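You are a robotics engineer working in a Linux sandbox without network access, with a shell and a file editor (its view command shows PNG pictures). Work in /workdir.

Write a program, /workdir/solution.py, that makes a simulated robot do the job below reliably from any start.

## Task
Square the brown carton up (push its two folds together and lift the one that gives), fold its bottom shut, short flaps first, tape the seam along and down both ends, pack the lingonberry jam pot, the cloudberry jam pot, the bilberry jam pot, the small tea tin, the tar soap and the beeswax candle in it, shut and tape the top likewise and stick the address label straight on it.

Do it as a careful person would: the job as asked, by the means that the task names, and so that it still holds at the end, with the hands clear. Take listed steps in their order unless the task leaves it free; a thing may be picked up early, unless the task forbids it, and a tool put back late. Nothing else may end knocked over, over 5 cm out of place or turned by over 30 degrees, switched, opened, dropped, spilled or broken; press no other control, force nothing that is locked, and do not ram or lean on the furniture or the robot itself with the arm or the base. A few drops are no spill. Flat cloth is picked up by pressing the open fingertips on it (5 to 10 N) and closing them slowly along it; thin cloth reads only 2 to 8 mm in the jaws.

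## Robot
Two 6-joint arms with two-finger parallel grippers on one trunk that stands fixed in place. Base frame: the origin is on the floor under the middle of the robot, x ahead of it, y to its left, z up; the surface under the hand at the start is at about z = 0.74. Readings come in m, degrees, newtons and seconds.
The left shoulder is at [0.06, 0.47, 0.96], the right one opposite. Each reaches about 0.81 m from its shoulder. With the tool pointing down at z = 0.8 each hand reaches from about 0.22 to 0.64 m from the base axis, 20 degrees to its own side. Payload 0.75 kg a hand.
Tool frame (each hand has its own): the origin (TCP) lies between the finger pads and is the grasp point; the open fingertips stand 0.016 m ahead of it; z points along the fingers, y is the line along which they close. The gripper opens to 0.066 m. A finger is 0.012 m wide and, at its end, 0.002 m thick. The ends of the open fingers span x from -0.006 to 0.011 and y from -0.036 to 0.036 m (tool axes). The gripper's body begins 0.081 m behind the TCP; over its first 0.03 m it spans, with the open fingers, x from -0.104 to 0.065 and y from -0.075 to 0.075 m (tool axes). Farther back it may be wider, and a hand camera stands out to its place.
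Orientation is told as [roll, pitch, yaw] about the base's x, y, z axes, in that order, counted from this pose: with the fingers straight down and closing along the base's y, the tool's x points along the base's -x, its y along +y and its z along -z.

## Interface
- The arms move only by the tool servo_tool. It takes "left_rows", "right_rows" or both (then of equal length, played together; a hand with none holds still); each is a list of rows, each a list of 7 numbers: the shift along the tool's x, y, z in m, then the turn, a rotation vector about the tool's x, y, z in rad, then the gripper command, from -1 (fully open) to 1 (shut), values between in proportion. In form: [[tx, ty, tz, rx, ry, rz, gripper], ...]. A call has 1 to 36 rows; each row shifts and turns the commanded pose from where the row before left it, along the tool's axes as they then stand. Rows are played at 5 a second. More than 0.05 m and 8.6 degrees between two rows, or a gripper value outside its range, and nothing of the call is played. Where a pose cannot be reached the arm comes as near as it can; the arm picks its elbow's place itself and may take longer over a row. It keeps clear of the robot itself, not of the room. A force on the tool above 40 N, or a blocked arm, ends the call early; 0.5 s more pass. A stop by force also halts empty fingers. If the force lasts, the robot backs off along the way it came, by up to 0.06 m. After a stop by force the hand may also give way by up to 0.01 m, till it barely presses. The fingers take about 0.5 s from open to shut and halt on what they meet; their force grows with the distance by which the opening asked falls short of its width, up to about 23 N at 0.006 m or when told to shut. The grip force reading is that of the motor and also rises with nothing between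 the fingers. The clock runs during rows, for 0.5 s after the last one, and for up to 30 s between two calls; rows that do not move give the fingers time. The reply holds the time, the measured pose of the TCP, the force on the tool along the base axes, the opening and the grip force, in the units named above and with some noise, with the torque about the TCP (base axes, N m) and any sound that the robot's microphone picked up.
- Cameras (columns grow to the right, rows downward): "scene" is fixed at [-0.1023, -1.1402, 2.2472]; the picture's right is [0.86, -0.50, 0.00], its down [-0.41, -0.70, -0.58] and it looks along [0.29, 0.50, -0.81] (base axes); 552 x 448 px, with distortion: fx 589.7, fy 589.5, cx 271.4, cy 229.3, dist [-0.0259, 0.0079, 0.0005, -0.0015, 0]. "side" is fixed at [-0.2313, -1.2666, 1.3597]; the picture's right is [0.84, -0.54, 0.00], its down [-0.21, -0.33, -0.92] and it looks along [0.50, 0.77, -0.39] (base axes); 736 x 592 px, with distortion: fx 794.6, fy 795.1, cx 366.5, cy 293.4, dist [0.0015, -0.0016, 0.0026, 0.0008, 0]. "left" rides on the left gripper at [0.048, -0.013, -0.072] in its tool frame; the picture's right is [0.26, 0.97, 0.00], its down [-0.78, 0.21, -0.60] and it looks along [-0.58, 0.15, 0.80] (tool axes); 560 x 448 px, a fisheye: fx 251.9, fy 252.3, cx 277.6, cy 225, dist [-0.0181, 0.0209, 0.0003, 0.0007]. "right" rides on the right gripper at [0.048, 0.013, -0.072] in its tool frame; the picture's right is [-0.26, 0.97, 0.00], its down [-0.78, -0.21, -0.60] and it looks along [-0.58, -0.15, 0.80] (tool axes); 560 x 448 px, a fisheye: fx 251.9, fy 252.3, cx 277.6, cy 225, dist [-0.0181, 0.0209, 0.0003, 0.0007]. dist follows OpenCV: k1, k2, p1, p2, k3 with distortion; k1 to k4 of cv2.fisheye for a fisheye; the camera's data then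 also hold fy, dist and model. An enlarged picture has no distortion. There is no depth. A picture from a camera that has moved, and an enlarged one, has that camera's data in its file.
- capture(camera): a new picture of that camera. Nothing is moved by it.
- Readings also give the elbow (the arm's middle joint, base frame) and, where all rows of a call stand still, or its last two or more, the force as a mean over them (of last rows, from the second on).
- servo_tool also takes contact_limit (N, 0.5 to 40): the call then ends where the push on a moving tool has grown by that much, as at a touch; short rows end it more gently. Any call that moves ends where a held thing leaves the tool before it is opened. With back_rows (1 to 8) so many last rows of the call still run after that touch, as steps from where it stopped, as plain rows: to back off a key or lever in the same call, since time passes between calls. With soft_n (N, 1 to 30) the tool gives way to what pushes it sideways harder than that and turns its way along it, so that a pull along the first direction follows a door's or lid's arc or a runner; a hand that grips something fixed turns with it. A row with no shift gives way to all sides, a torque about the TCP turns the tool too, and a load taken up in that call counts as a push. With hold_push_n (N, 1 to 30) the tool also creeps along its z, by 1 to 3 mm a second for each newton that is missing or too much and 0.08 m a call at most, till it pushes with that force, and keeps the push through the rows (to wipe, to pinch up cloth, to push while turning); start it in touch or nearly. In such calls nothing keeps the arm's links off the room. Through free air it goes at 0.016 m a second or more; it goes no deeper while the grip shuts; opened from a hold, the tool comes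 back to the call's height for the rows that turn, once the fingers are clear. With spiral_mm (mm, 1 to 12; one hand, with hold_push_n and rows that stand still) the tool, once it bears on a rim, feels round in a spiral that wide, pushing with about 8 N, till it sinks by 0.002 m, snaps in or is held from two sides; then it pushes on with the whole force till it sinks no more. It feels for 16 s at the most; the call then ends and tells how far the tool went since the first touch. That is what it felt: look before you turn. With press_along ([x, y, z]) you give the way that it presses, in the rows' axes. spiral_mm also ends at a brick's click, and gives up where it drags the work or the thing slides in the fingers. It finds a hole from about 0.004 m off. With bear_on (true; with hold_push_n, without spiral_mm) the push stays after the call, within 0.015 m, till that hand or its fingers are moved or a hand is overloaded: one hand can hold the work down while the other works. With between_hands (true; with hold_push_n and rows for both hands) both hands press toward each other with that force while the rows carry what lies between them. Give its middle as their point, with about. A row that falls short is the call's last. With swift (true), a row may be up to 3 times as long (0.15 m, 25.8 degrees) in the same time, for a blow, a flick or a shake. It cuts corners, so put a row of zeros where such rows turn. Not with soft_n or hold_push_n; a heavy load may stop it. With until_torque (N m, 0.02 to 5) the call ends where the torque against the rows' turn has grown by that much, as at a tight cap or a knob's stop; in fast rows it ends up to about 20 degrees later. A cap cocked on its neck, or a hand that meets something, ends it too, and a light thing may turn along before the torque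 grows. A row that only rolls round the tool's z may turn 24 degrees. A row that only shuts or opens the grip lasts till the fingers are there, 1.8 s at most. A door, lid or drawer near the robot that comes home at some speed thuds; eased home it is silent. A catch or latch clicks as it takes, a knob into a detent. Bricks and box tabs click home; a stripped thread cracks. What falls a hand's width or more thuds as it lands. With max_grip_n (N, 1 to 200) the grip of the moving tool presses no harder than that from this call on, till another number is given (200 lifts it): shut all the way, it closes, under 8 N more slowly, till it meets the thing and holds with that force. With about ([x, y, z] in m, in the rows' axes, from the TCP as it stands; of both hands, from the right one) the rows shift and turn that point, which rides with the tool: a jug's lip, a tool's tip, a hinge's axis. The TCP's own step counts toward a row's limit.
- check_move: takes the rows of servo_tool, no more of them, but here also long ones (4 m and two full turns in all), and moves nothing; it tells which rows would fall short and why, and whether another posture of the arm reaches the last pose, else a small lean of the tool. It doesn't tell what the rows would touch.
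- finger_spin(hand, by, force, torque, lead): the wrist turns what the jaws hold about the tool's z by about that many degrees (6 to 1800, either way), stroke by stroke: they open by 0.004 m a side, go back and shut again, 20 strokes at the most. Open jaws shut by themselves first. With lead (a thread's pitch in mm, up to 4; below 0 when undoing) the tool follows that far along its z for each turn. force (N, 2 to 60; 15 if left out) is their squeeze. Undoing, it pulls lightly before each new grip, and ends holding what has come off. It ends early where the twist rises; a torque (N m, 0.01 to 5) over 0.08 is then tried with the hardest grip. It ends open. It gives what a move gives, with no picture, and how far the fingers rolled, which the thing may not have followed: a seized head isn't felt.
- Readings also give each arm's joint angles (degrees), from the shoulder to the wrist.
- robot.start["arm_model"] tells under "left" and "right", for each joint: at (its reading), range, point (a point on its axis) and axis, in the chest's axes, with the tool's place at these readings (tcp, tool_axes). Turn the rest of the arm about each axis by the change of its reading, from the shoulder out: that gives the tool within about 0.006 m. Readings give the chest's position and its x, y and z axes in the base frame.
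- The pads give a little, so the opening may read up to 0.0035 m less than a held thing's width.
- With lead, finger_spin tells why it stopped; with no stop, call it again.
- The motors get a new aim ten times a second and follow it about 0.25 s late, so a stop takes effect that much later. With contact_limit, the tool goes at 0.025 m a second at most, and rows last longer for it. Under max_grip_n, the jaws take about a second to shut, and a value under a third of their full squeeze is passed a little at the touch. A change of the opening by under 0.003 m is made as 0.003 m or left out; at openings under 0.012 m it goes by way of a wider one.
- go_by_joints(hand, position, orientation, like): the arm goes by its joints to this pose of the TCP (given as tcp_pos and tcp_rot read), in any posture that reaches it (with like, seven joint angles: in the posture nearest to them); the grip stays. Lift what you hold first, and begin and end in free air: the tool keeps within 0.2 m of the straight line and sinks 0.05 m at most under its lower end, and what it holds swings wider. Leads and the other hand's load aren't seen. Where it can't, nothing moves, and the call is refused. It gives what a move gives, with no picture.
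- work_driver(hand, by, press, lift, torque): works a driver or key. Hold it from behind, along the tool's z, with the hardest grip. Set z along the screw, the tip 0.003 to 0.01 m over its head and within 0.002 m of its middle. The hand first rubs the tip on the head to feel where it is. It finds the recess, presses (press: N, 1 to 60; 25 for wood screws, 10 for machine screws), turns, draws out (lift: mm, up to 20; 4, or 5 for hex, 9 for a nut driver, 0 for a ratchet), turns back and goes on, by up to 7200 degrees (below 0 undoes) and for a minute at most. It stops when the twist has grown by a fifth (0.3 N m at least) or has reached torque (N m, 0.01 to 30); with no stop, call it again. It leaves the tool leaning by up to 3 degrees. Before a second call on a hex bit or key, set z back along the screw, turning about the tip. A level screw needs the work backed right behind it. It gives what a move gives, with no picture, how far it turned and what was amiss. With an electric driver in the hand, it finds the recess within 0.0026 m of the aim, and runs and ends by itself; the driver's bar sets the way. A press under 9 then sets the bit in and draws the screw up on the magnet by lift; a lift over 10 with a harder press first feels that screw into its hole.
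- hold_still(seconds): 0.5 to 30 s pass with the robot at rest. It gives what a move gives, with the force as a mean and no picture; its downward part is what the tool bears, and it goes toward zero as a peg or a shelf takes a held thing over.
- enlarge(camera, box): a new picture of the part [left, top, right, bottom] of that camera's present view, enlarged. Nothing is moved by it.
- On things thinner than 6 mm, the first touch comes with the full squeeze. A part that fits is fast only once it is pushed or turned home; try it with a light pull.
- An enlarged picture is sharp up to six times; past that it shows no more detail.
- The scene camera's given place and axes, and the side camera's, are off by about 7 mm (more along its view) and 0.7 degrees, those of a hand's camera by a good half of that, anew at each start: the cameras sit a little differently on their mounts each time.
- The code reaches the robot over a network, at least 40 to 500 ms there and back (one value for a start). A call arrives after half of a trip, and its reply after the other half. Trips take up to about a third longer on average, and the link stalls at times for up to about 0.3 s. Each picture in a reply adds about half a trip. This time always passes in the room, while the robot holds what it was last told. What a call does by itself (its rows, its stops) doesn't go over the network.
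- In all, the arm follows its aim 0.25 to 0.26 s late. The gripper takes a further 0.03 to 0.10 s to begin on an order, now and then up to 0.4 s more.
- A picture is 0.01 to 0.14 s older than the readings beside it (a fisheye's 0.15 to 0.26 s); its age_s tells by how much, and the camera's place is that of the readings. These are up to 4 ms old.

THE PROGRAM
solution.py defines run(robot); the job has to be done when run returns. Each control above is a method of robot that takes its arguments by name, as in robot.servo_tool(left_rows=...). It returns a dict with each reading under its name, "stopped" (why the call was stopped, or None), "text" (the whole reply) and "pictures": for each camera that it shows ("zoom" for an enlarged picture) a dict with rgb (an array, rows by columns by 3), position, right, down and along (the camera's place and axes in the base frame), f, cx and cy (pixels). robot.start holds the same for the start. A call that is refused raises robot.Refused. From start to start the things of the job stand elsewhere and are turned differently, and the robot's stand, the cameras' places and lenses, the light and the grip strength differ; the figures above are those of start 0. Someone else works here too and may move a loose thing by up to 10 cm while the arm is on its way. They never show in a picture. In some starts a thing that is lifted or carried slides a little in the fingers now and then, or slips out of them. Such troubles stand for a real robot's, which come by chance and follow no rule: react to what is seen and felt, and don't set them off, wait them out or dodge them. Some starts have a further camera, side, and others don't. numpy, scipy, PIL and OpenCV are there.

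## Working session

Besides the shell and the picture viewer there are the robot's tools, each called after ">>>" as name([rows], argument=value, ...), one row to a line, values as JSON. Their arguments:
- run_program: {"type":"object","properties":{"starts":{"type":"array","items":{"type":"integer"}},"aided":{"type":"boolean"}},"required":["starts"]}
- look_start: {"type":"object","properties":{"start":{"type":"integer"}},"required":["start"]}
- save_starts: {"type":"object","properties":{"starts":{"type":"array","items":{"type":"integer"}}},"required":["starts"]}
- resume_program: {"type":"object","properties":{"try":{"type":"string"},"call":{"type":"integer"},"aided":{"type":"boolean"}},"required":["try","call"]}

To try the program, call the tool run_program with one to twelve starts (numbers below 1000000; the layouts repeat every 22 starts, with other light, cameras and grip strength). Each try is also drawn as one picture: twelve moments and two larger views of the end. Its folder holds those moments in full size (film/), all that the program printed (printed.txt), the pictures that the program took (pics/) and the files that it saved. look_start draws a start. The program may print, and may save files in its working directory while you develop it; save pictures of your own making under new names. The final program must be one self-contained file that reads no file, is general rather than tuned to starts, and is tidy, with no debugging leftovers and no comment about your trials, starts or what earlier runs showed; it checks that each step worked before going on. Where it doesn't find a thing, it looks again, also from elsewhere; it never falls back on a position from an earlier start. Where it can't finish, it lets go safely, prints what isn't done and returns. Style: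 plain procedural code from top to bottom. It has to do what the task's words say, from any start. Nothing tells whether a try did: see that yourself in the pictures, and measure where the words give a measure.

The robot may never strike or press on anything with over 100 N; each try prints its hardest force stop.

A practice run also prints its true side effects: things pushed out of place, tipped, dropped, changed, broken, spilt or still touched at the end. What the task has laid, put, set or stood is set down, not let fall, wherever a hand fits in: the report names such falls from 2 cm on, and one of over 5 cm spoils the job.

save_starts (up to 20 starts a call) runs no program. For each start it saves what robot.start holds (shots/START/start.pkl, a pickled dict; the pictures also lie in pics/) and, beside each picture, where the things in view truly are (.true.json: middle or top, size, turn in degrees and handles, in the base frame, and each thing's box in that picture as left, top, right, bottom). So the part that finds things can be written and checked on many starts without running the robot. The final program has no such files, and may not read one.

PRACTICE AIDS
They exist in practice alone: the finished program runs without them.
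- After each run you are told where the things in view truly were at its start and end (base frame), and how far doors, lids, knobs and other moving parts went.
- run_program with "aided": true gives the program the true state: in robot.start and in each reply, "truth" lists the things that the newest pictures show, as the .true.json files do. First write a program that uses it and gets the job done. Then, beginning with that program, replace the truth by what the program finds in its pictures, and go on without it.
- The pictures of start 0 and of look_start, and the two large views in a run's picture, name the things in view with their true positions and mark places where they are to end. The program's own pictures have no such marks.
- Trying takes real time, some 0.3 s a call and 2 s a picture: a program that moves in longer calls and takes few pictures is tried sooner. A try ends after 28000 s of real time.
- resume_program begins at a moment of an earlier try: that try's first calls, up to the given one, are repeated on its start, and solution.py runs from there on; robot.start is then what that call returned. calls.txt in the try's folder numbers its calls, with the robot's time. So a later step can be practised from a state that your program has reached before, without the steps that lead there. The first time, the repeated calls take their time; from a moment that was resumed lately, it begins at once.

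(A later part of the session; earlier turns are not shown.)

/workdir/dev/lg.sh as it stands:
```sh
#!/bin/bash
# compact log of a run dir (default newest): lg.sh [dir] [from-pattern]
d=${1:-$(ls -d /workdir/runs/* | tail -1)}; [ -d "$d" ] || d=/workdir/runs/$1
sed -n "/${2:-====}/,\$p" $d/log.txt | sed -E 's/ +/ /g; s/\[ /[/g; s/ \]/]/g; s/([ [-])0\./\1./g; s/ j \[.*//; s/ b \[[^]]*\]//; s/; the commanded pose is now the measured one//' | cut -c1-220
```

```bash
cd /workdir; bash dev/lg.sh 101_start84 '==== *pack' | grep -v "look_round\|park:" | sed -n '55,150p' | cut -c1-220
```

```text
[473] t870 T pick_up:1145 r p [.417 -.032 .928] e [-3 0 -7] [-1 1 0] F [2 3 3] gap 66
[474] t871 pick_up:1146 r p [.435 -.043 .853] e [-3 -2 -5] [0 1 0] F [1 1 4] gap 66
 good lingonberry jam pot [.46 -.051 156.441] .69
 ERR find_good ling +2,-2 TILT 90 cpu 0
[476] t873 pick_up:1153 r p [.449 -.049 .804] e [-3 -2 -5] [0 0 0] F [0 0 3] gap 66
[477] t874 pick_up:1155 r p [.457 -.052 .765] e [-4 -1 -5] [-1 0 0] F [-6 -10 4] gap 66
[478] t876 pick_up:1156 r p [.457 -.051 .766] e [-3 0 -4] [-1 0 1] F [-7 -12 4] gap 46
[479] t878 carry:1168 r p [.456 -.054 .791] e [-4 -3 -9] [-2 1 0] F [3 5 -6] gap 42
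[480] !! ['heard: thud', 'stopped in row 14 (right hand): the held thing left the tool']
[480] t882 carry:1170 r p [.441 -.155 .966] e [0 0 0] [0 0 0] F [-4 -6 -2] gap 0
[481] t885 carry:1178 r p [.441 -.155 .966] e [0 0 0] [0 0 0] F [-3 -5 -2] gap 66
[482] t887 carry:1179 r p [.44 -.044 1.017] e [-1 -2 3] [0 0 0] F [-3 -6 -1] gap 66
[483] t889 back_off:1133 r p [.44 -.044 1.016] e [-1 -2 3] [0 0 0] F [-4 -6 0] gap 66
[484] t891 back_off:1134 r p [.441 -.04 .864] e [0 2 6] [0 0 0] F [1 3 3] gap 66
 good lingonberry jam pot [.46 -.05 160.846] .02
 ERR find_good ling -113,+16 TILT 90 cpu 0
[486] t893 back_off:1136 r p [.424 -.036 .921] e [1 -2 -14] [-2 0 0] F [2 4 -5] gap 66
 detour right (0.06, 0)
[487] t894 travel:304 r p [.424 -.036 .991] e [1 -1 -4] [-1 0 0] F [-4 -7 -4] gap 66
 supports {'tar so': .89, 'cloudb': .73, 'bilber': .91, 'small ': .77, 'beeswa': .72, 'lingon': .51}
 toppled? cloudberry jam pot .05 .41805502867319017 [.547 -.736 117.032] .64440568034297
 toppled? cloudberry jam pot .13 .41805502867319017 [.547 -.736 117.032] .64440568034297
 toppled? cloudberry jam pot .3 .427534793328267 [.547 -.736 117.032] .64440568034297
 toppled? beeswax candle .05 .44653191684315585 [.479 -.672 108.98] .5667313657772847
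 toppled? beeswax candle .13 .4499834116068968 [.479 -.672 108.98] .5667313657772847
 toppled? beeswax candle .3 .4439705407867886 [.479 -.672 108.98] .5667313657772847
 toppled? lingonberry jam pot .05 .6581555664406257 [.574 -.067 125.299] .7901010319429249
 ERR find_goods tar +1,+3,+0.7 | clou +2,+2 | bilb +0,+3 | smal +3,+2 | bees +2,+3 | ling +1,-0 TILT 90 cpu 23
nudge lingonberry jam pot None
nudge lingonberry jam pot None
nudge lingonberry jam pot None
nudge lingonberry jam pot None
GAVE UP the lingonberry jam pot is not packed
==== end 516 t926 00:54:04
```

```bash
cd /workdir; wc src/*; cat src/c_goods.py
```

```text
   324   1729  12831 src/a_motion.py
   315   2551  18954 src/b_see.py
   339   2391  18004 src/b_zfind.py
   404   2752  19927 src/c_goods.py
   494   3293  23469 src/d_carton.py
   254   1429  10968 src/e_tape.py
    87    544   3850 src/f_flip.py
   156    940   6821 src/g_label.py
    41    174   1560 src/z_run.py
  2414  15803 116384 total
# ---------------------------------------------------------------- handling the goods

GOODS = {  # height, width in the fingers and colour
    'lingonberry jam pot': (0.063, 0.048, 'red'), 'cloudberry jam pot': (0.063, 0.048, 'orange'),
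    'bilberry jam pot': (0.063, 0.048, 'purple'), 'small tea tin': (0.068, 0.05, 'green'),
    'tar soap': (0.026, 0.044, 'card'), 'beeswax candle': (0.058, 0.042, 'yellow')}
SOAP = 'tar soap'
CANS = [name for name in GOODS if name != SOAP]


def hand_outline(opening):
    """Points on the hand, in the tool's axes."""
    points = []
    for z, x0, x1, y in ((0.016, -0.005, 0.009, 0.003), (-0.005, -0.011, 0.015, 0.012), (-0.026, -0.018, 0.022, 0.021),
                         (-0.047, -0.025, 0.028, 0.029)):
        points += [(x, s * (y + opening / 2), z) for x in (x0, x1) for s in (-1, 1)]
    points += [(x, y, z) for x in (-0.035, 0.027) for y in np.linspace(-0.075, 0.075, 5) for z in (-0.068, -0.1)]
    for x, z in ((0.065, -0.066), (0.065, -0.088), (-0.064, -0.113), (-0.102, -0.096), (-0.112, -0.13)):
        points += [(x, y, z) for y in (-0.023, 0.023)]
    points += [(x, y, z) for x, y in ((0.032, 0), (-0.032, 0), (0, 0.032), (0, -0.032)) for z in (-0.13, -0.17, -0.21)]
    return np.array(points)


HAND_OUTLINE = {OPEN: hand_outline(0.066), SHUT: hand_outline(0)}


def block(centre, az, length, width, rounding, height):
    """An upright block: half its length and width, grown by rounding."""
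    return vec(centre[0], centre[1], az, length, width, rounding, TABLE + height)


def lies(name):
    return name == SOAP or name in S['toppled']


def good_block(name):
    centre, az = S['goods'][name]
    height, width, _ = GOODS[name]
    if lies(name):
        return block(centre, az, 0.033, width / 2, 0, width if name in S['toppled'] else height)
    return block(centre, 0, 0, 0, width / 2, height)


def fixtures():
    """The gun, the label on its feeder, the robot's stand and the leaning sheet."""
    (gun, gun_az), (label, label_az), (sheet, sheet_az) = S['gun'], S['label'], S['sheet']
    blocks = [block(gun + 0.033 * heading(gun_az), 0, 0, 0, 0.056, 0.058), block(gun, gun_az, 0.155, 0.04, 0, 0.05),
              block(label + 0.026 * heading(label_az), label_az, 0.06, 0.06, 0, 0.076),
              block(label, label_az, 0.057, 0.038, 0, 0.076), block(vec(-0.13, 0), 0, 0.3, 0.7, 0, 0.093)]
    return blocks + [block(sheet + (0.2 + 0.5 * h) * heading(sheet_az), sheet_az, 0.2, 0.22, 0, h + 0.04)
                     for h in np.arange(0, 0.3, 0.04)]


def box_block(c, az):
    return block(c, az, LONG + 0.005, SHORT + 0.005, 0, S['crease'] + FLAP)


def obstacles(but=None):
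    """All that stands on the table; the carton comes last."""
    blocks = fixtures() + [good_block(name) for name in S['goods'] if name != but]
    if 'box' in S:
        return blocks + [box_block(*S['box'])]
    (O, az), angle = S['carton'], math.radians(S['wall angle'])
    return blocks + [block(O + 0.075 * math.cos(angle) * heading(az), az, 0.107 + 0.075 * abs(math.cos(angle)), 0.123, 0, 0.009 + 0.15 * math.sin(angle))]


def clearance(points, blocks):
    """How far each point is from the nearest block."""
    B = np.array(blocks)
    d = points[:, None, :2] - B[:, :2]
    cos, sin = np.cos(np.radians(B[:, 2])), np.sin(np.radians(B[:, 2]))
    u, v = np.abs(d[..., 0] * cos + d[..., 1] * sin) - B[:, 3], np.abs(d[..., 1] * cos - d[..., 0] * sin) - B[:, 4]
    flat = np.hypot(np.maximum(u, 0), np.maximum(v, 0)) + np.minimum(np.maximum(u, v), 0) - B[:, 5]
    return np.maximum(flat, points[:, None, 2] - B[:, 6]).min(axis=1)


def room_for(pose, blocks):
    return clearance(HAND_OUTLINE[SHUT if SHUT in pose[2:] else OPEN] @ pose[1].T + pose[0], blocks).min()


def grasps(hand, name, centre, az, tilt, hold, slack=0):
    """The ways to grip a good at a place and at the height hold, best first.

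    On one that lies, the jaws may be askew by slack, and then lean sideways a little."""
    blocks, found = obstacles(but=name), []
    turns = [(a, 0, 0) for a in range(-180, 180, 15)]
    if lies(name) and az is not None:
        turns = [(az + half + askew, askew, lean) for half in (0, 180) for askew in range(-slack, slack + 1, 8)
                 for lean in ((0, -11, 11) if slack else (0,))]
    for a, askew, lean in turns:
        pose = (centre + (hold + 0.0003 * abs(lean)) * Z, pointing(a, 90 - tilt) @ turn(X, lean))
        easy = min(max(ease(reach, q) for q in qs) for reach, qs in (postures(hand, *raised(pose, h)) for h in (0, 0.07)))
        room = room_for(pose, blocks) if easy > 2 else 0
        if room > 0.007:
            found.append((min(room, 0.035) + 0.0005 * (min(easy, 25) - abs(askew) - 3 * abs(lean)), pose))
    return sorted(found, key=lambda g: -g[0])


def carry_path(name, first, last):
    """The lowest clear way from one grasp to another."""
    blocks = obstacles(but=name)
    for height in (0.04, 0.07, 0.095, 0.125, 0.23):
        path = [raised(first, height), *between(raised(first, height), raised(last, height), 24)]
        feet = np.array([p * vec(1, 1, 0) + (TABLE + height - 0.005) * Z for p, R in path[1:-1]])
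        if clearance(feet, blocks).min() > 0.045 and min(room_for(pose, blocks) for pose in path[3:-3]) > 0.02:
            break
    return [first, path[0], path[12], path[-1], last]


def plan_shift(name, spots, usable=lambda centre, az: True):
    """A hand and a path that take a good to the first of the spots that will do."""
    centre, az = S['goods'][name]
    hold = 0.031 if name in S['toppled'] else 0.023 if name == SOAP else GOODS[name][0] - 0.012
    holds = {tilt: hold - tilt / 9000 for tilt in (0, 15, 30, 45, 60)}
    picks = {(h, t): grasps(h, name, centre, az, t, holds[t], 24 if name == SOAP else 8)[:4] for t in holds for h in HANDS}
    for spot in spots:
        plans = []
        for (hand, tilt), options in picks.items():
            puts = grasps(hand, name, spot, None, tilt, holds[tilt]) if options else []
            plans += sorted(((min(a[0], b[0]) + 0.2 * max(a[0], b[0]) - 0.0003 * tilt - 0.001 * steps_for(a[1], b[1], 1, 20), hand, a[1], b[1])
                             for a in options for b in puts), key=lambda plan: -plan[0])[:10]
        for _, hand, first, last in sorted(plans, key=lambda plan: -plan[0]):
            if usable(spot, azimuth(last[1][:, 1]) - 90):
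                path = carry_path(name, first, last)
                if best_posture(hand, [hover(first), first, *(raised(pose, 0.025) for pose in path[1:-1]), last, hover(last)])[0] > 1:
                    return hand, path
    return None


def hover(grasp, distance=0.17):
    """The pose from which the hand comes down to a grasp."""
    p, R = grasp[:2]
    return p + distance * unit(Z - R[:, 2]), R, OPEN


def park(hand):
    """Take a hand out of the other one's way."""
    pose = (SHOULDER[hand] + vec(0.3, -0.15 if hand == 'left' else 0.0, 0.1), STRAIGHT_DOWN, OPEN)
    if np.linalg.norm(tool(hand)[0] - pose[0]) > 0.03:
        travel(hand, pose)


def holding(hand, name):
    return 0.02 < gap(hand) < GOODS[name][1] + 0.007


def back_off(hand, name, pose):
    """Open the hand, draw it back from a grasp and see where the good stands."""
    set_grip(hand, OPEN, rest=4)
    go(hand, hover(pose, 0.09))
    seen = find_good(hand, name)
    go(hand, hover(pose))
    if not seen:
        find_goods()


def pick_up(hand, name, path):
    """Look at a good from close by and grip it. Gives the pose in which it is held, if it is."""
    park('left' if hand == 'right' else 'right')
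    (before, before_az), (p, R) = S['goods'][name], path[0]
    travel(hand, hover(path[0]), *path)
    go(hand, hover(path[0], 0.09))
    if not find_good(hand, name):
        go(hand, hover(path[0]))
        find_goods()
        return None
    centre, az = S['goods'][name]
    pose = (p + centre - before, turn(Z, wrap(az - before_az, 180) * lies(name)) @ R)
    go(hand, hover(pose, 0.04))
    trim(hand)
    if go(hand, pose, speed=0.08) and tool(hand)[0][2] < pose[0][2] + 0.009:
        set_grip(hand, SHUT, rest=5)
        if holding(hand, name):
            if name == SOAP:  # the jaws may have rolled it onto its edge, or off it
                S['toppled'] = S['toppled'] | {SOAP} if gap(hand) < 0.034 else S['toppled'] - {SOAP}
            return pose
    back_off(hand, name, pose)
    return None


def carry(hand, name, grasp, path):
    """Carry a gripped good along a path. Tells whether it got there; if not, it is on the table again."""
    S['bias'][hand][2] += 0.012  # a rising hand falls well short
    if go(hand, path[0], speed=0.1) and holding(hand, name):
        trim(hand, gain=0.4)
        if go(hand, *path[1:], speed=0.14) and holding(hand, name):
            return True
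    if holding(hand, name):
        shift(hand, 0.03 * Z)
        go(hand, raised(grasp, tool(hand)[0][2] - grasp[0][2]), raised(grasp, 0.02), speed=0.1)
        trim(hand)
        go(hand, grasp, speed=0.05)
    else:
        set_grip(hand, OPEN, rest=8)
        go(hand, raised(S['aim'][hand], 0.04), raised(hover(grasp, 0.09), max(0, tool(hand)[0][2] - grasp[0][2] - 0.04)))
    back_off(hand, name, grasp)
    return False


def shift_good(name, plan):
    """Try to set a good down at another spot on the table."""
    hand, path = plan
    grasp, put = pick_up(hand, name, path), path[-1]
    if grasp and carry(hand, name, grasp, [*path[1:-1], raised(put, 0.02)]):
        trim(hand)
        go(hand, put, speed=0.05)
        S['goods'][name] = (put[0] * vec(1, 1, 0) + TABLE * Z, azimuth(put[1][:, 1]) - 90)
        back_off(hand, name, put)


def plan_nudge(name):
    """A hand and a path that push a good into the open, and where it gets to. A fallen can is pushed along itself."""
    (centre, az), blocks, plans = S['goods'][name], obstacles(but=name), []
    ways = az + (vec(0, 180) if name in S['toppled'] else np.arange(0, 360, 90 if name == SOAP else 30))
    for way, length in grid(ways, (0.05, 0.08, 0.11)):
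        track = centre + np.outer(np.linspace(0, length, 9), heading(way))
        room = clearance(track, blocks)
        if room.min() < min(0.026, room[0]) - 0.004 or room[-1] < room[0] + 0.015 or table_margin(track[-1:])[0] < 0.06:
            continue
        half = 0.04 if lies(name) and abs(wrap(way - az, 180)) < 45 else 0.03
        steps = ((-0.02, 0.14), (-0.02, 0.012), (length / 3, 0.012), (length / 1.5, 0.012), (length, 0.012), (length - 0.02, 0.03))
        for R in (pointing(*turned) for turned in grid(range(0, 360, 20), (85, 70, 55, 42))):
            path = [tip_at(centre + (s - half) * heading(way) + up * Z, R, SHUT) for s, up in steps]
            low_touch = R[:, 2] @ heading(way) > (0 if lies(name) else 0.45)  # a can that is pushed high up falls over
            free = min(room_for(pose, blocks) for pose in path) if low_touch else 0
            plans += [(min(room[-1], 0.09) + 2 * min(free, 0.025) - 0.2 * length, hand, path, track[-1])
                      for hand in HANDS if free > 0.008 and best_posture(hand, path)[0] > 1]
    return max(plans, key=lambda plan: plan[0])[1:] if plans else None


def nudge(name):
    """Try to push a good that the fingers cannot get round to where they can. Tells whether there was a way."""
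    plan = plan_nudge(name)
    log('nudge', name, plan and plan[2])
    if plan:
        hand, path, goal = plan
        park('left' if hand == 'right' else 'right')
        travel(hand, *path)
        go(hand, raised(path[1], 0.07))
        trim(hand)
        if go(hand, path[1], speed=0.06):
            go(hand, *path[2:], speed=0.04)
            S['goods'][name] = (goal, S['goods'][name][1])
        lift_off(hand, 0.11)
        find_goods()
    return bool(plan)


def table_margin(spots):
    return np.minimum(spots[:, :2] - S['table'], S['table'] + TABLE_SIZE - spots[:, :2]).min(axis=1)


def free_spots(name, keep_out=()):
    """The places on the table where a good could stand with room for the fingers."""
    spots = table_spots(0.04)
    spots = spots[clearance(spots, obstacles(but=name)) > 0.052]
    return spots[clearance(spots, keep_out) > 0.028] if len(keep_out) else spots


def work_area():
    """What the hands and the carton sweep over till the box is packed."""
    (O, az), (P, pop_az), (W, box_az) = S['carton'], S['pop place'], S['box place']
    start, goal, askew = O + 0.075 * heading(az), P + 0.075 * heading(pop_az), wrap(az - pop_az)
    margin = np.interp(abs(askew), [7, 30], [0.01, 0.04])
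    zones = [block(start + s * (goal - start), az, 0.19, 0.13, 0, 1) for s in np.linspace(0.2, 1, 5)]
    zones += [block(goal, pop_az + s * askew, 0.18, 0.123, margin, 1) for s in np.linspace(0, 1, 6)]
    zones += [block(start, 0, 0, 0, 0.24, 1)] * (abs(askew) > 40)
    zones += [block(gun_grasp(90)[0] - 0.01 * heading(S['gun'][1]), S['gun'][1], 0.03, 0.06, 0.012, 1)]
    return zones + [block(P + 0.055 * heading(pop_az), pop_az, 0.325, 0.1, 0, 1),
                    block(P - 0.2 * heading(pop_az + 90), pop_az, 0.1, 0.2, 0, 1),
                    block(W - 0.035 * heading(box_az + 90), box_az, 0.105, 0.355, 0, 1),
                    block(W - 0.07 * heading(box_az + 90), box_az, LONG + 0.05, SHORT + 0.12, 0, 1)]


def goods_in(zones):
    names = [name for name, (centre, _) in S['goods'].items() if clearance(centre[None], zones)[0] < 0.018]
    return sorted(names, key=lambda name: -S['goods'][name][0][1])


def plan_parking(name, zones):
    """A way to set a good down outside of zones: near by, with room round it and in the right arm's reach."""
    spots = free_spots(name, zones + [block(obstacles()[-1][:2], S['carton'][1], 0.182, 0.123, 0.07, 1)])
    room = np.minimum(clearance(spots, obstacles(but=name)), 0.08)
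    left, right = (np.linalg.norm((spots - SHOULDER[hand])[:, :2], axis=1) for hand in HANDS)
    far = 0.3 * (right > 0.58) + 2 * np.maximum(np.minimum(left, right) - 0.58, 0)
    order = np.argsort(0.4 * np.linalg.norm(spots - S['goods'][name][0], axis=1) - 4 * room - 3 * np.minimum(table_margin(spots), 0.09) + far)
    return plan_shift(name, spots[np.r_[order[:9:3], order[20::70]]])


def clear_work_area():
    """Move the goods out of the carton's way, and also those that the box would later stand in front of."""
    zones = work_area() + [block(S['packing place'][0] + vec(0.24, 0.085, 0), 0, 0.14, 0.18, 0, 1)]
    for _ in range(20):
        for name in goods_in(zones):
            plan = plan_parking(name, zones)
            if plan:
                shift_good(name, plan)
                break
        else:
            if not any(nudge(name) for name in goods_in(work_area())):
                break
    if goods_in(work_area()):
        raise GiveUp('the goods could not be moved out of the way')


# ---------------------------------------------------------------- packing

SLOTS = dict(zip(GOODS, ((1, -1), (-1, -1), (1, 1), (-1, 1), (0, 1), (0, -1))))  # along and across the box


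def plan_packing(name, centre, az, least_ease):
    """The right hand's path that takes a good into its slot. The hand rolls to reach into the corners."""
    c, box_az = S['box']
    e, f = axes_of(box_az)
    along, across = SLOTS[name]
    tilt, hold = (28, 0.03) if lies(name) else (12, GOODS[name][0] - 0.003)  # the lean lifts the hand's camera over the flaps
    level = pointing(box_az + 90 * across, 90 - tilt)
    R = turn(f, -20 * along) @ level
    slot = c + 0.048 * along * e + 0.034 * across * f + (0.022 + 0.94 * hold if along else 0.013 + hold) * Z
    entry = slot * vec(1, 1, 0) - 0.008 * across * f - 0.008 * along * e + (TABLE + LOW + FLAP + 0.025 + hold) * Z
    for _, first in grasps('right', name, centre, az, tilt, hold)[:8]:
        top = hover(first, (entry[2] - first[0][2]) * 0.98)[:2]
        a0 = azimuth(first[1][:, 1]) - 90
        for swing in sorted(wrap(box_az + 90 * across - a0) + vec(0, -360, 360), key=abs)[:2]:
            way = [(top[0] + s * (entry - top[0]), pointing(a0 + s * swing, 90 - tilt)) for s in (0.25, 0.5, 0.75, 1)]
            path = [first, raised(first, 0.03), top, *way, (entry, R), (entry * vec(1, 1, 0) + (slot[2] + 0.03) * Z, R), (slot, R)]
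            if best_posture('right', [first, *(raised(pose, 0.02) for pose in path[1:-2]), *path[-2:]])[0] > least_ease:
                return path
    return None


def lower_into_box(name, entry, above, slot):
    """Set the held good down in its slot, or a little beside it where something is in the way."""
    for aside in np.outer((0, -0.012, 0.012, 0), heading(S['box'][1])) * (SLOTS[name][0] or 1):
        trim('right', free=Z)
        go('right', (above[0] + aside, above[1]), speed=0.1)
        if tool('right')[0][2] < above[0][2] + 0.03:
            trim('right')
            go('right', (slot[0] + aside, slot[1]), speed=0.05)
        if tool('right')[0][2] < slot[0][2] + 0.02:
            return
        log('   blocked in the box', name)
        go('right', raised(S['aim']['right'], 0.04), entry, speed=0.1)
    go('right', slot, speed=0.04, contact_limit=20)


def pack_good(name, path):
    grasp = pick_up('right', name, path)
    if grasp and carry('right', name, grasp, [raised(grasp, 0.03), *path[2:-2]]):
        lower_into_box(name, *path[-3:])
        set_grip('right', grip_for(GOODS[name][1] + 0.01), rest=3)
        peek(LOW)
        go('right', raised(S['aim']['right'], 0.03), raised(path[-3], 0.02), speed=0.1)
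        del S['goods'][name]
        find_box(['right'])


def pack():
    bring_box(*S['packing place'])
    for name in GOODS:
        leaning = [flap for flap in FLAPS if S['flaps'][flap] > 14]
        if leaning:
            splay_flaps(leaning)
            find_box(**ALL_OPEN)
        for least_ease in (7, 7, 4, 4, 1, 1, 1, 1, -3, -3):
            if name not in S['goods']:
                break
            path = plan_packing(name, *S['goods'][name], least_ease)
            if path:
                pack_good(name, path)
                continue
            spots = free_spots(name, [block(*S['box'], LONG + 0.05, SHORT + 0.08, 0, 1)])
            x = max(0.36, S['table'][0] + 0.09)
            handy = sorted((vec(x, -0.01), vec(x, -0.75)), key=lambda place: abs(place[1] - S['goods'][name][0][1]))
            spots = spots[np.concatenate([np.argsort(np.linalg.norm(spots[:, :2] - place, axis=1))[:360:15] for place in handy])]
            plan = plan_shift(name, spots, lambda centre, az: plan_packing(name, centre, az, least_ease + 1) is not None)
            if plan:
                shift_good(name, plan)
            elif least_ease == 1:
                nudge(name)
        if name in S['goods']:
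            raise GiveUp(f'the {name} is not packed')


def choose_places():
    """Where the carton is popped open and where the box stands: in both arms' reach and clear of what must stay."""
    edge, gun_y = S['table'][0], S['gun'][0][1]
    fixed, y = fixtures(), max(-0.18, gun_y + 0.38)
    far_edge = np.array([(0.123, s, TABLE) for s in np.arange(-0.27, 0.23, 0.02)])
    for x in np.arange(np.clip(S['carton'][0][0], edge + 0.12, max(0.4, edge + 0.12)), 0.305, -0.005):
        if clearance(far_edge + vec(x, y, 0), fixed).min() > 0.025:
            break
    S['pop place'] = (vec(x, y, TABLE), -87.0)
    for x in np.arange(max(0.37, edge + 0.112), edge + 0.11, -0.01):
        if clearance(vec(x + 0.14, -0.125, TABLE)[None], fixed)[0] > 0.05:
            break
    S['box place'] = (vec(x, -0.115 + 0.5 * max(0, x - 0.38), TABLE), -5.0)
    S['packing place'] = (vec(max(0.37, x), -0.25, TABLE), -2.0)
    x = min(x, max(0.362, edge + 0.075))  # the left arm must reach lower for the top; the full box may overhang a little
    for x in np.arange(x, min(x, max(0.32, edge + 0.075)) - 0.001, -0.005):
        c = vec(x, -0.115 + 0.5 * max(0, x - 0.34), TABLE)
        if min(room_for(pose, fixed) for pose in left_flap_path(c + 0.013 * X, -5, LOW)) > 0.018:
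            break
    S['top place'] = (c, -5.0)
```

```bash
cd /workdir; cat dev/t20.py; ls runs/101_start84 | head -30; cat dev/dry.py | head -120
```

```text
exec(open('/workdir/dev/t19.py').read().split('for name in list(GOODS)')[0])
name='lingonberry jam pot'; centre,az=S['goods'][name]
for t in (0,15,30,45,60):
    G=grasps('right',name,centre,az,t,0.051-t/9000,8); print(t,len(G),[(round(g[0],3),round(azimuth(g[1][1][:,1])-90)) for g in G[:5]])
    for g in G[:2]:
        first=g[1]; print('    hover ease',round(best_posture('right',[hover(first),first])[0]), [round(best_posture('right',[raised(first,h)])[0]) for h in (0,.065,.095,.12,.15)])
for spot in (vec(.378,-.673,TABLE),vec(0.36,-0.01,TABLE),vec(0.3,-0.82,TABLE)):
    for t in (15,30,45,60):
        G=grasps('right',name,centre,az,t,0.051-t/9000,8); H=grasps('right',name,spot,None,t,0.051-t/9000)
        if G and H:
            path=carry_path(name,G[0][1],H[0][1]); print(spot[:2],t,'height',round(path[1][0][2]-path[0][0][2],3),'ease',round(best_posture('right',[hover(path[0]),path[0],*(raised(p,.025) for p in path[1:-1]),path[-1]])[0]))
        else: print(spot[:2],t,len(G),len(H))
print(plan_nudge(name))
calls.txt
film
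film.png
log.txt
p003_survey_left.json
p003_survey_left.png
p005_survey_left.json
p005_survey_left.png
p007_survey_left.json
p007_survey_left.png
p009_survey_left.json
p009_survey_left.png
p011_survey_left.json
p011_survey_left.png
p014_survey_right.json
p014_survey_right.png
p016_survey_right.json
p016_survey_right.png
p018_survey_right.json
p018_survey_right.png
p020_survey_right.json
p020_survey_right.png
p022_survey_right.json
p022_survey_right.png
p024_survey_right.json
p024_survey_right.png
p026_survey_right.json
p026_survey_right.png
p028_survey_right.json
p028_survey_right.png
# dry run of solution.py with an ideal robot (no physics): catches code errors and joint limits
import sys,os,numpy as np,tempfile,pickle,time
sys.path.insert(0,'/workdir/dev'); import geo
src=open(os.environ.get('SOL','/workdir/solution.py')).read(); os.chdir(tempfile.mkdtemp())
for start in sys.argv[1:] or ['11']:
    G={}; exec(src,G); S=G['S']; out=[]; near={}
    class Robot:
        class Refused(Exception): pass
        def __init__(s):
            s.start=pickle.load(open(f'/workdir/shots/{start}/start.pkl','rb')); T=geo.truth(start)
            if 'brown carton' not in T:
                t=T['brown carton inside']; T['brown carton']=dict(name='brown carton',yaw=t['yaw'],centre=np.array(t['top'])+0.042*G['heading'](t['yaw']+90))
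            g=__import__('json').load(open('/workdir/dev/guns.json'))[str(int(start)%22)]; T['red tape gun']=dict(name='red tape gun',centre=[*g[:2],0.77],yaw=g[2])
            s.start['truth']=list(T.values()); s.poses=[]
        def reply(s): return dict(S['now'],text='t:',stopped=None,pictures={},truth=None)
        def put(s,r,h,p,R,q):
            r[h+'_tcp_pos']=p; r[h+'_tcp_rot']=G['Rotation'].from_matrix(R@G['STRAIGHT_DOWN']).as_euler('xyz',degrees=True); r[h+'_joint angles']=np.insert(q*G['JOINT_SIGN'][h],2,0)
        def servo_tool(s,left_rows=None,right_rows=None,**k):
            r=s.reply()
            for h,rows in (('left',left_rows),('right',right_rows)):
                if rows:
                    p,R=G['read_tool'](h); q=G['joints'](h)
                    for w in rows:
                        assert np.linalg.norm(w[:3])<=0.0501 and np.degrees(np.linalg.norm(w[3:6]))<=8.61 and abs(w[6])<=1
                        p=p+R@w[:3]; R=R@G['spin'](w[3:6]); q=min((q+G['wrap'](o-q) for o in G['postures'](h,p,R)[1]),key=lambda o:np.abs(o-q).sum())
                        if 'goods' in S and S['goods']:
                            names=[n for n in S['goods'] if n!=G['DEV'].get('good')]
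                            for n,b in [(n,[G['good_block'](n)]) for n in names]+[('fix',G['fixtures']()[2:])]+([] if G['DEV']['stage']=='tape_seam' else [('gun',G['fixtures']()[:2])]):
                                d=G['room_for']((p,R,1.0 if w[6]>0 else -1.0),b)
                                if d<(0.008 if G['DEV'].get('good') else 0.02 if n in('fix','gun') else 0.03):
                                    key=(n[:5],h[0],[f.name for f in __import__('traceback').extract_stack() if f.name not in('go','shift','set_grip','move','call','servo_tool','feel','touch_down','lift_off')][-1]); near[key]=min(near.get(key,1),d)
                    s.put(r,h,p,R,q); r['t']=r['t']+0.2*len(rows)/(2 if left_rows and right_rows else 1); r[h+'_finger_gap']=0.047 if w[6]>0 else 0.066
            r['t']+=0.8
            return r
        def go_by_joints(s,hand,position,orientation,like):
            r=s.reply(); r[hand+'_tcp_pos']=position; r[hand+'_tcp_rot']=orientation; r[hand+'_joint angles']=like; r['t']+=2.5; return r
        def __getattr__(s,n): return lambda **k: s.reply()
    G['START']=int(start)
    exec('''
OFFS={0:(0,-.035),1:(0,0),2:(-.05,.03),3:(0,0),4:(-.02,.08),5:(-.045,-.04),6:(.0,.13),7:(-.045,-.09),8:(0,0),9:(.03,.1),10:(.03,-.07),11:(0,.15),12:(.05,.15),13:(0,-.1),14:(.01,.1),15:(.02,-.1),16:(.04,.04),17:(-.02,.07),18:(.05,.15),19:(-.01,.02),20:(-.02,.02),21:(-.01,-.03)}
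def snap(*a,**k): pass
def look(h): return {}
def read_survey(views):
    T=DEV['T']; S['toppled']=set(); S['wall angle']=2
    S['goods']={n:(flat(T[n]),T[n]['yaw']) for n in GOODS}
    S['gun']=(flat(T['red tape gun']),T['red tape gun']['yaw']); S['label']=(flat(T['address label']),T['address label']['yaw']+90)
    S['carton']=(flat(T['brown carton']),T['brown carton']['yaw']); dx,dy=OFFS[START%22]
    S['sheet']=(vec(0.7+dx,-0.36+dy,TABLE),0.)
    S['table']=vec(0.25+dx,-1.0+dy)
    import os
    if os.path.exists(f'/workdir/dev/scene_{START%22}.pk'): S.update(pickle.load(open(f'/workdir/dev/scene_{START%22}.pk','rb')))
    if os.environ.get('JIT'):
        rng=np.random.default_rng([int(os.environ['JIT']),START]); j=lambda p,s=.004:(p[0]+rng.normal(0,s,3)*(1,1,0),p[1]+rng.normal(0,1))
        S['goods']={n:j(p) for n,p in S['goods'].items()}; S.update({k:j(S[k]) for k in('gun','label','carton','sheet')})
    DEV['T']={}
    return []
def locate(views,name,place,radius,swing,rest=()): return vec(*place[0][:2],place[1],*rest),(0 if name=='label' and SHUT in S['grip'].values() and any(f.name=='label_on_feeder' for f in traceback.extract_stack()) else 1)
def find_tube():
    O,az=S['carton']; look_at('right',O+0.05*heading(az)+0.04*Z,az+125,45,0.28)
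def read_box(views,radius): return vec(*S['box'][0][:2],S['box'][1],90,*(S['flaps'][k] for k in FLAPS)),1
_pu=pick_up
def pick_up(h,n,p): DEV['good']=n; return _pu(h,n,p)
_pc=place_carton
def place_carton(): DEV['good']=None; _pc()
_sf=shut_flaps
def shut_flaps(): DEV['good']=None; _sf()
_bp=best_push
def best_push(*a):
    r=_bp(*a); log("PUSH",r and (r[1][:2].round(2),round(r[2]))); return r
def peek_roller(): pass
def peek_label(*a): pass
def holding_gun(): return True
def shows_tape(height):
    look_at('right', S['box'][0] + height / 2 * Z, S['box'][1] + 45, 60, 0.34); return not any(f.name=='turn_over' for f in traceback.extract_stack())
_gap=gap
def gap(h): return 0 if DEV['stage']=='stick_label' else _gap(h)
def ripped():
    names=[f.name for f in traceback.extract_stack()]; S['heard']='snap'
    if 'press_on_wall' in names: return abs(roller_place()[0])<LONG+0.004
    return 1
_sg=shift_good
def shift_good(n,*a):
    b=S['goods'][n][0]; _sg(n,*a); log('MOVE',n[:5],b[:2].round(2),S['goods'][n][0][:2].round(2))
''',G)
    if os.path.exists('/workdir/dev/dryx.py'): exec(open('/workdir/dev/dryx.py').read(),G)
    G['log']=lambda *a: out.append(' '.join(map(str,a)))
    t0=time.time(); G['run'](Robot())
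    keep=[l.strip() for l in out if os.environ.get('V') or any(w in l for w in('LOW EASE','GAVE','Trace','MOVE','PUSH','==== end','label plan'))]
    keep+=['NEAR %s %s %s %.0f'%(*k,1000*d) for k,d in near.items() if os.environ.get('V') or d<(-0.008 if k[0]=='gun' else 0.003 if k[2] in('pick_up','shift_good','back_off','pack_good','lift_good') else 0.012)]
    if not os.environ.get('V'):
        low={}
        for l in keep:
            if 'LOW' in l: w=l.replace('(travel)','').split(); k=w[3][0]+' '+w[4].split(':')[0]; low[k]=min(low.get(k,0),int(w[2]))
        keep=['M%d P%d'%(sum('MOVE' in l for l in keep),sum('PUSH' in l for l in keep))]+[l for l in keep if not any(w in l for w in('LOW','MOVE','PUSH'))]+['E %s %d'%kv for kv in low.items() if kv[1]<-1]
    print(start,'cpu %.0f'%(time.time()-t0),('\n' if os.environ.get('V') else ' | ').join(keep))
    if os.environ.get('P'):
        import cv2
        im=np.full((330,640,3),255,np.uint8); px=lambda p:(int(230-p[1]*400),int(330-(p[0]-0.1)*400))
        g=np.array([(x,y,0.75) for x in np.arange(0.1,0.9,0.0025) for y in np.arange(-1.0,0.55,0.0025)])
        for p in G['table_spots'](0): cv2.circle(im,px(p),1,(200,200,200),-1)
        for blocks,col in ((G['work_area']() if 'box' not in S else [],(220,255,220)),(G['fixtures'](),(120,120,120)),(G['obstacles']()[-1:],(60,140,200))):
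            if len(blocks):
                for p in g[G['clearance'](g,blocks)<0]: im[px(p)[::-1][0]%330,px(p)[0]%640]=col
        for n,(c,a) in S['goods'].items(): cv2.circle(im,px(c),10,(0,0,255),1); cv2.putText(im,n[:2],(px(c)[0]-8,px(c)[1]+4),0,0.4,(0,0,0))
        cv2.putText(im,start,(5,15),0,0.5,(0,0,0)); cv2.imwrite(f'/workdir/v/d{start}.png',im)
```

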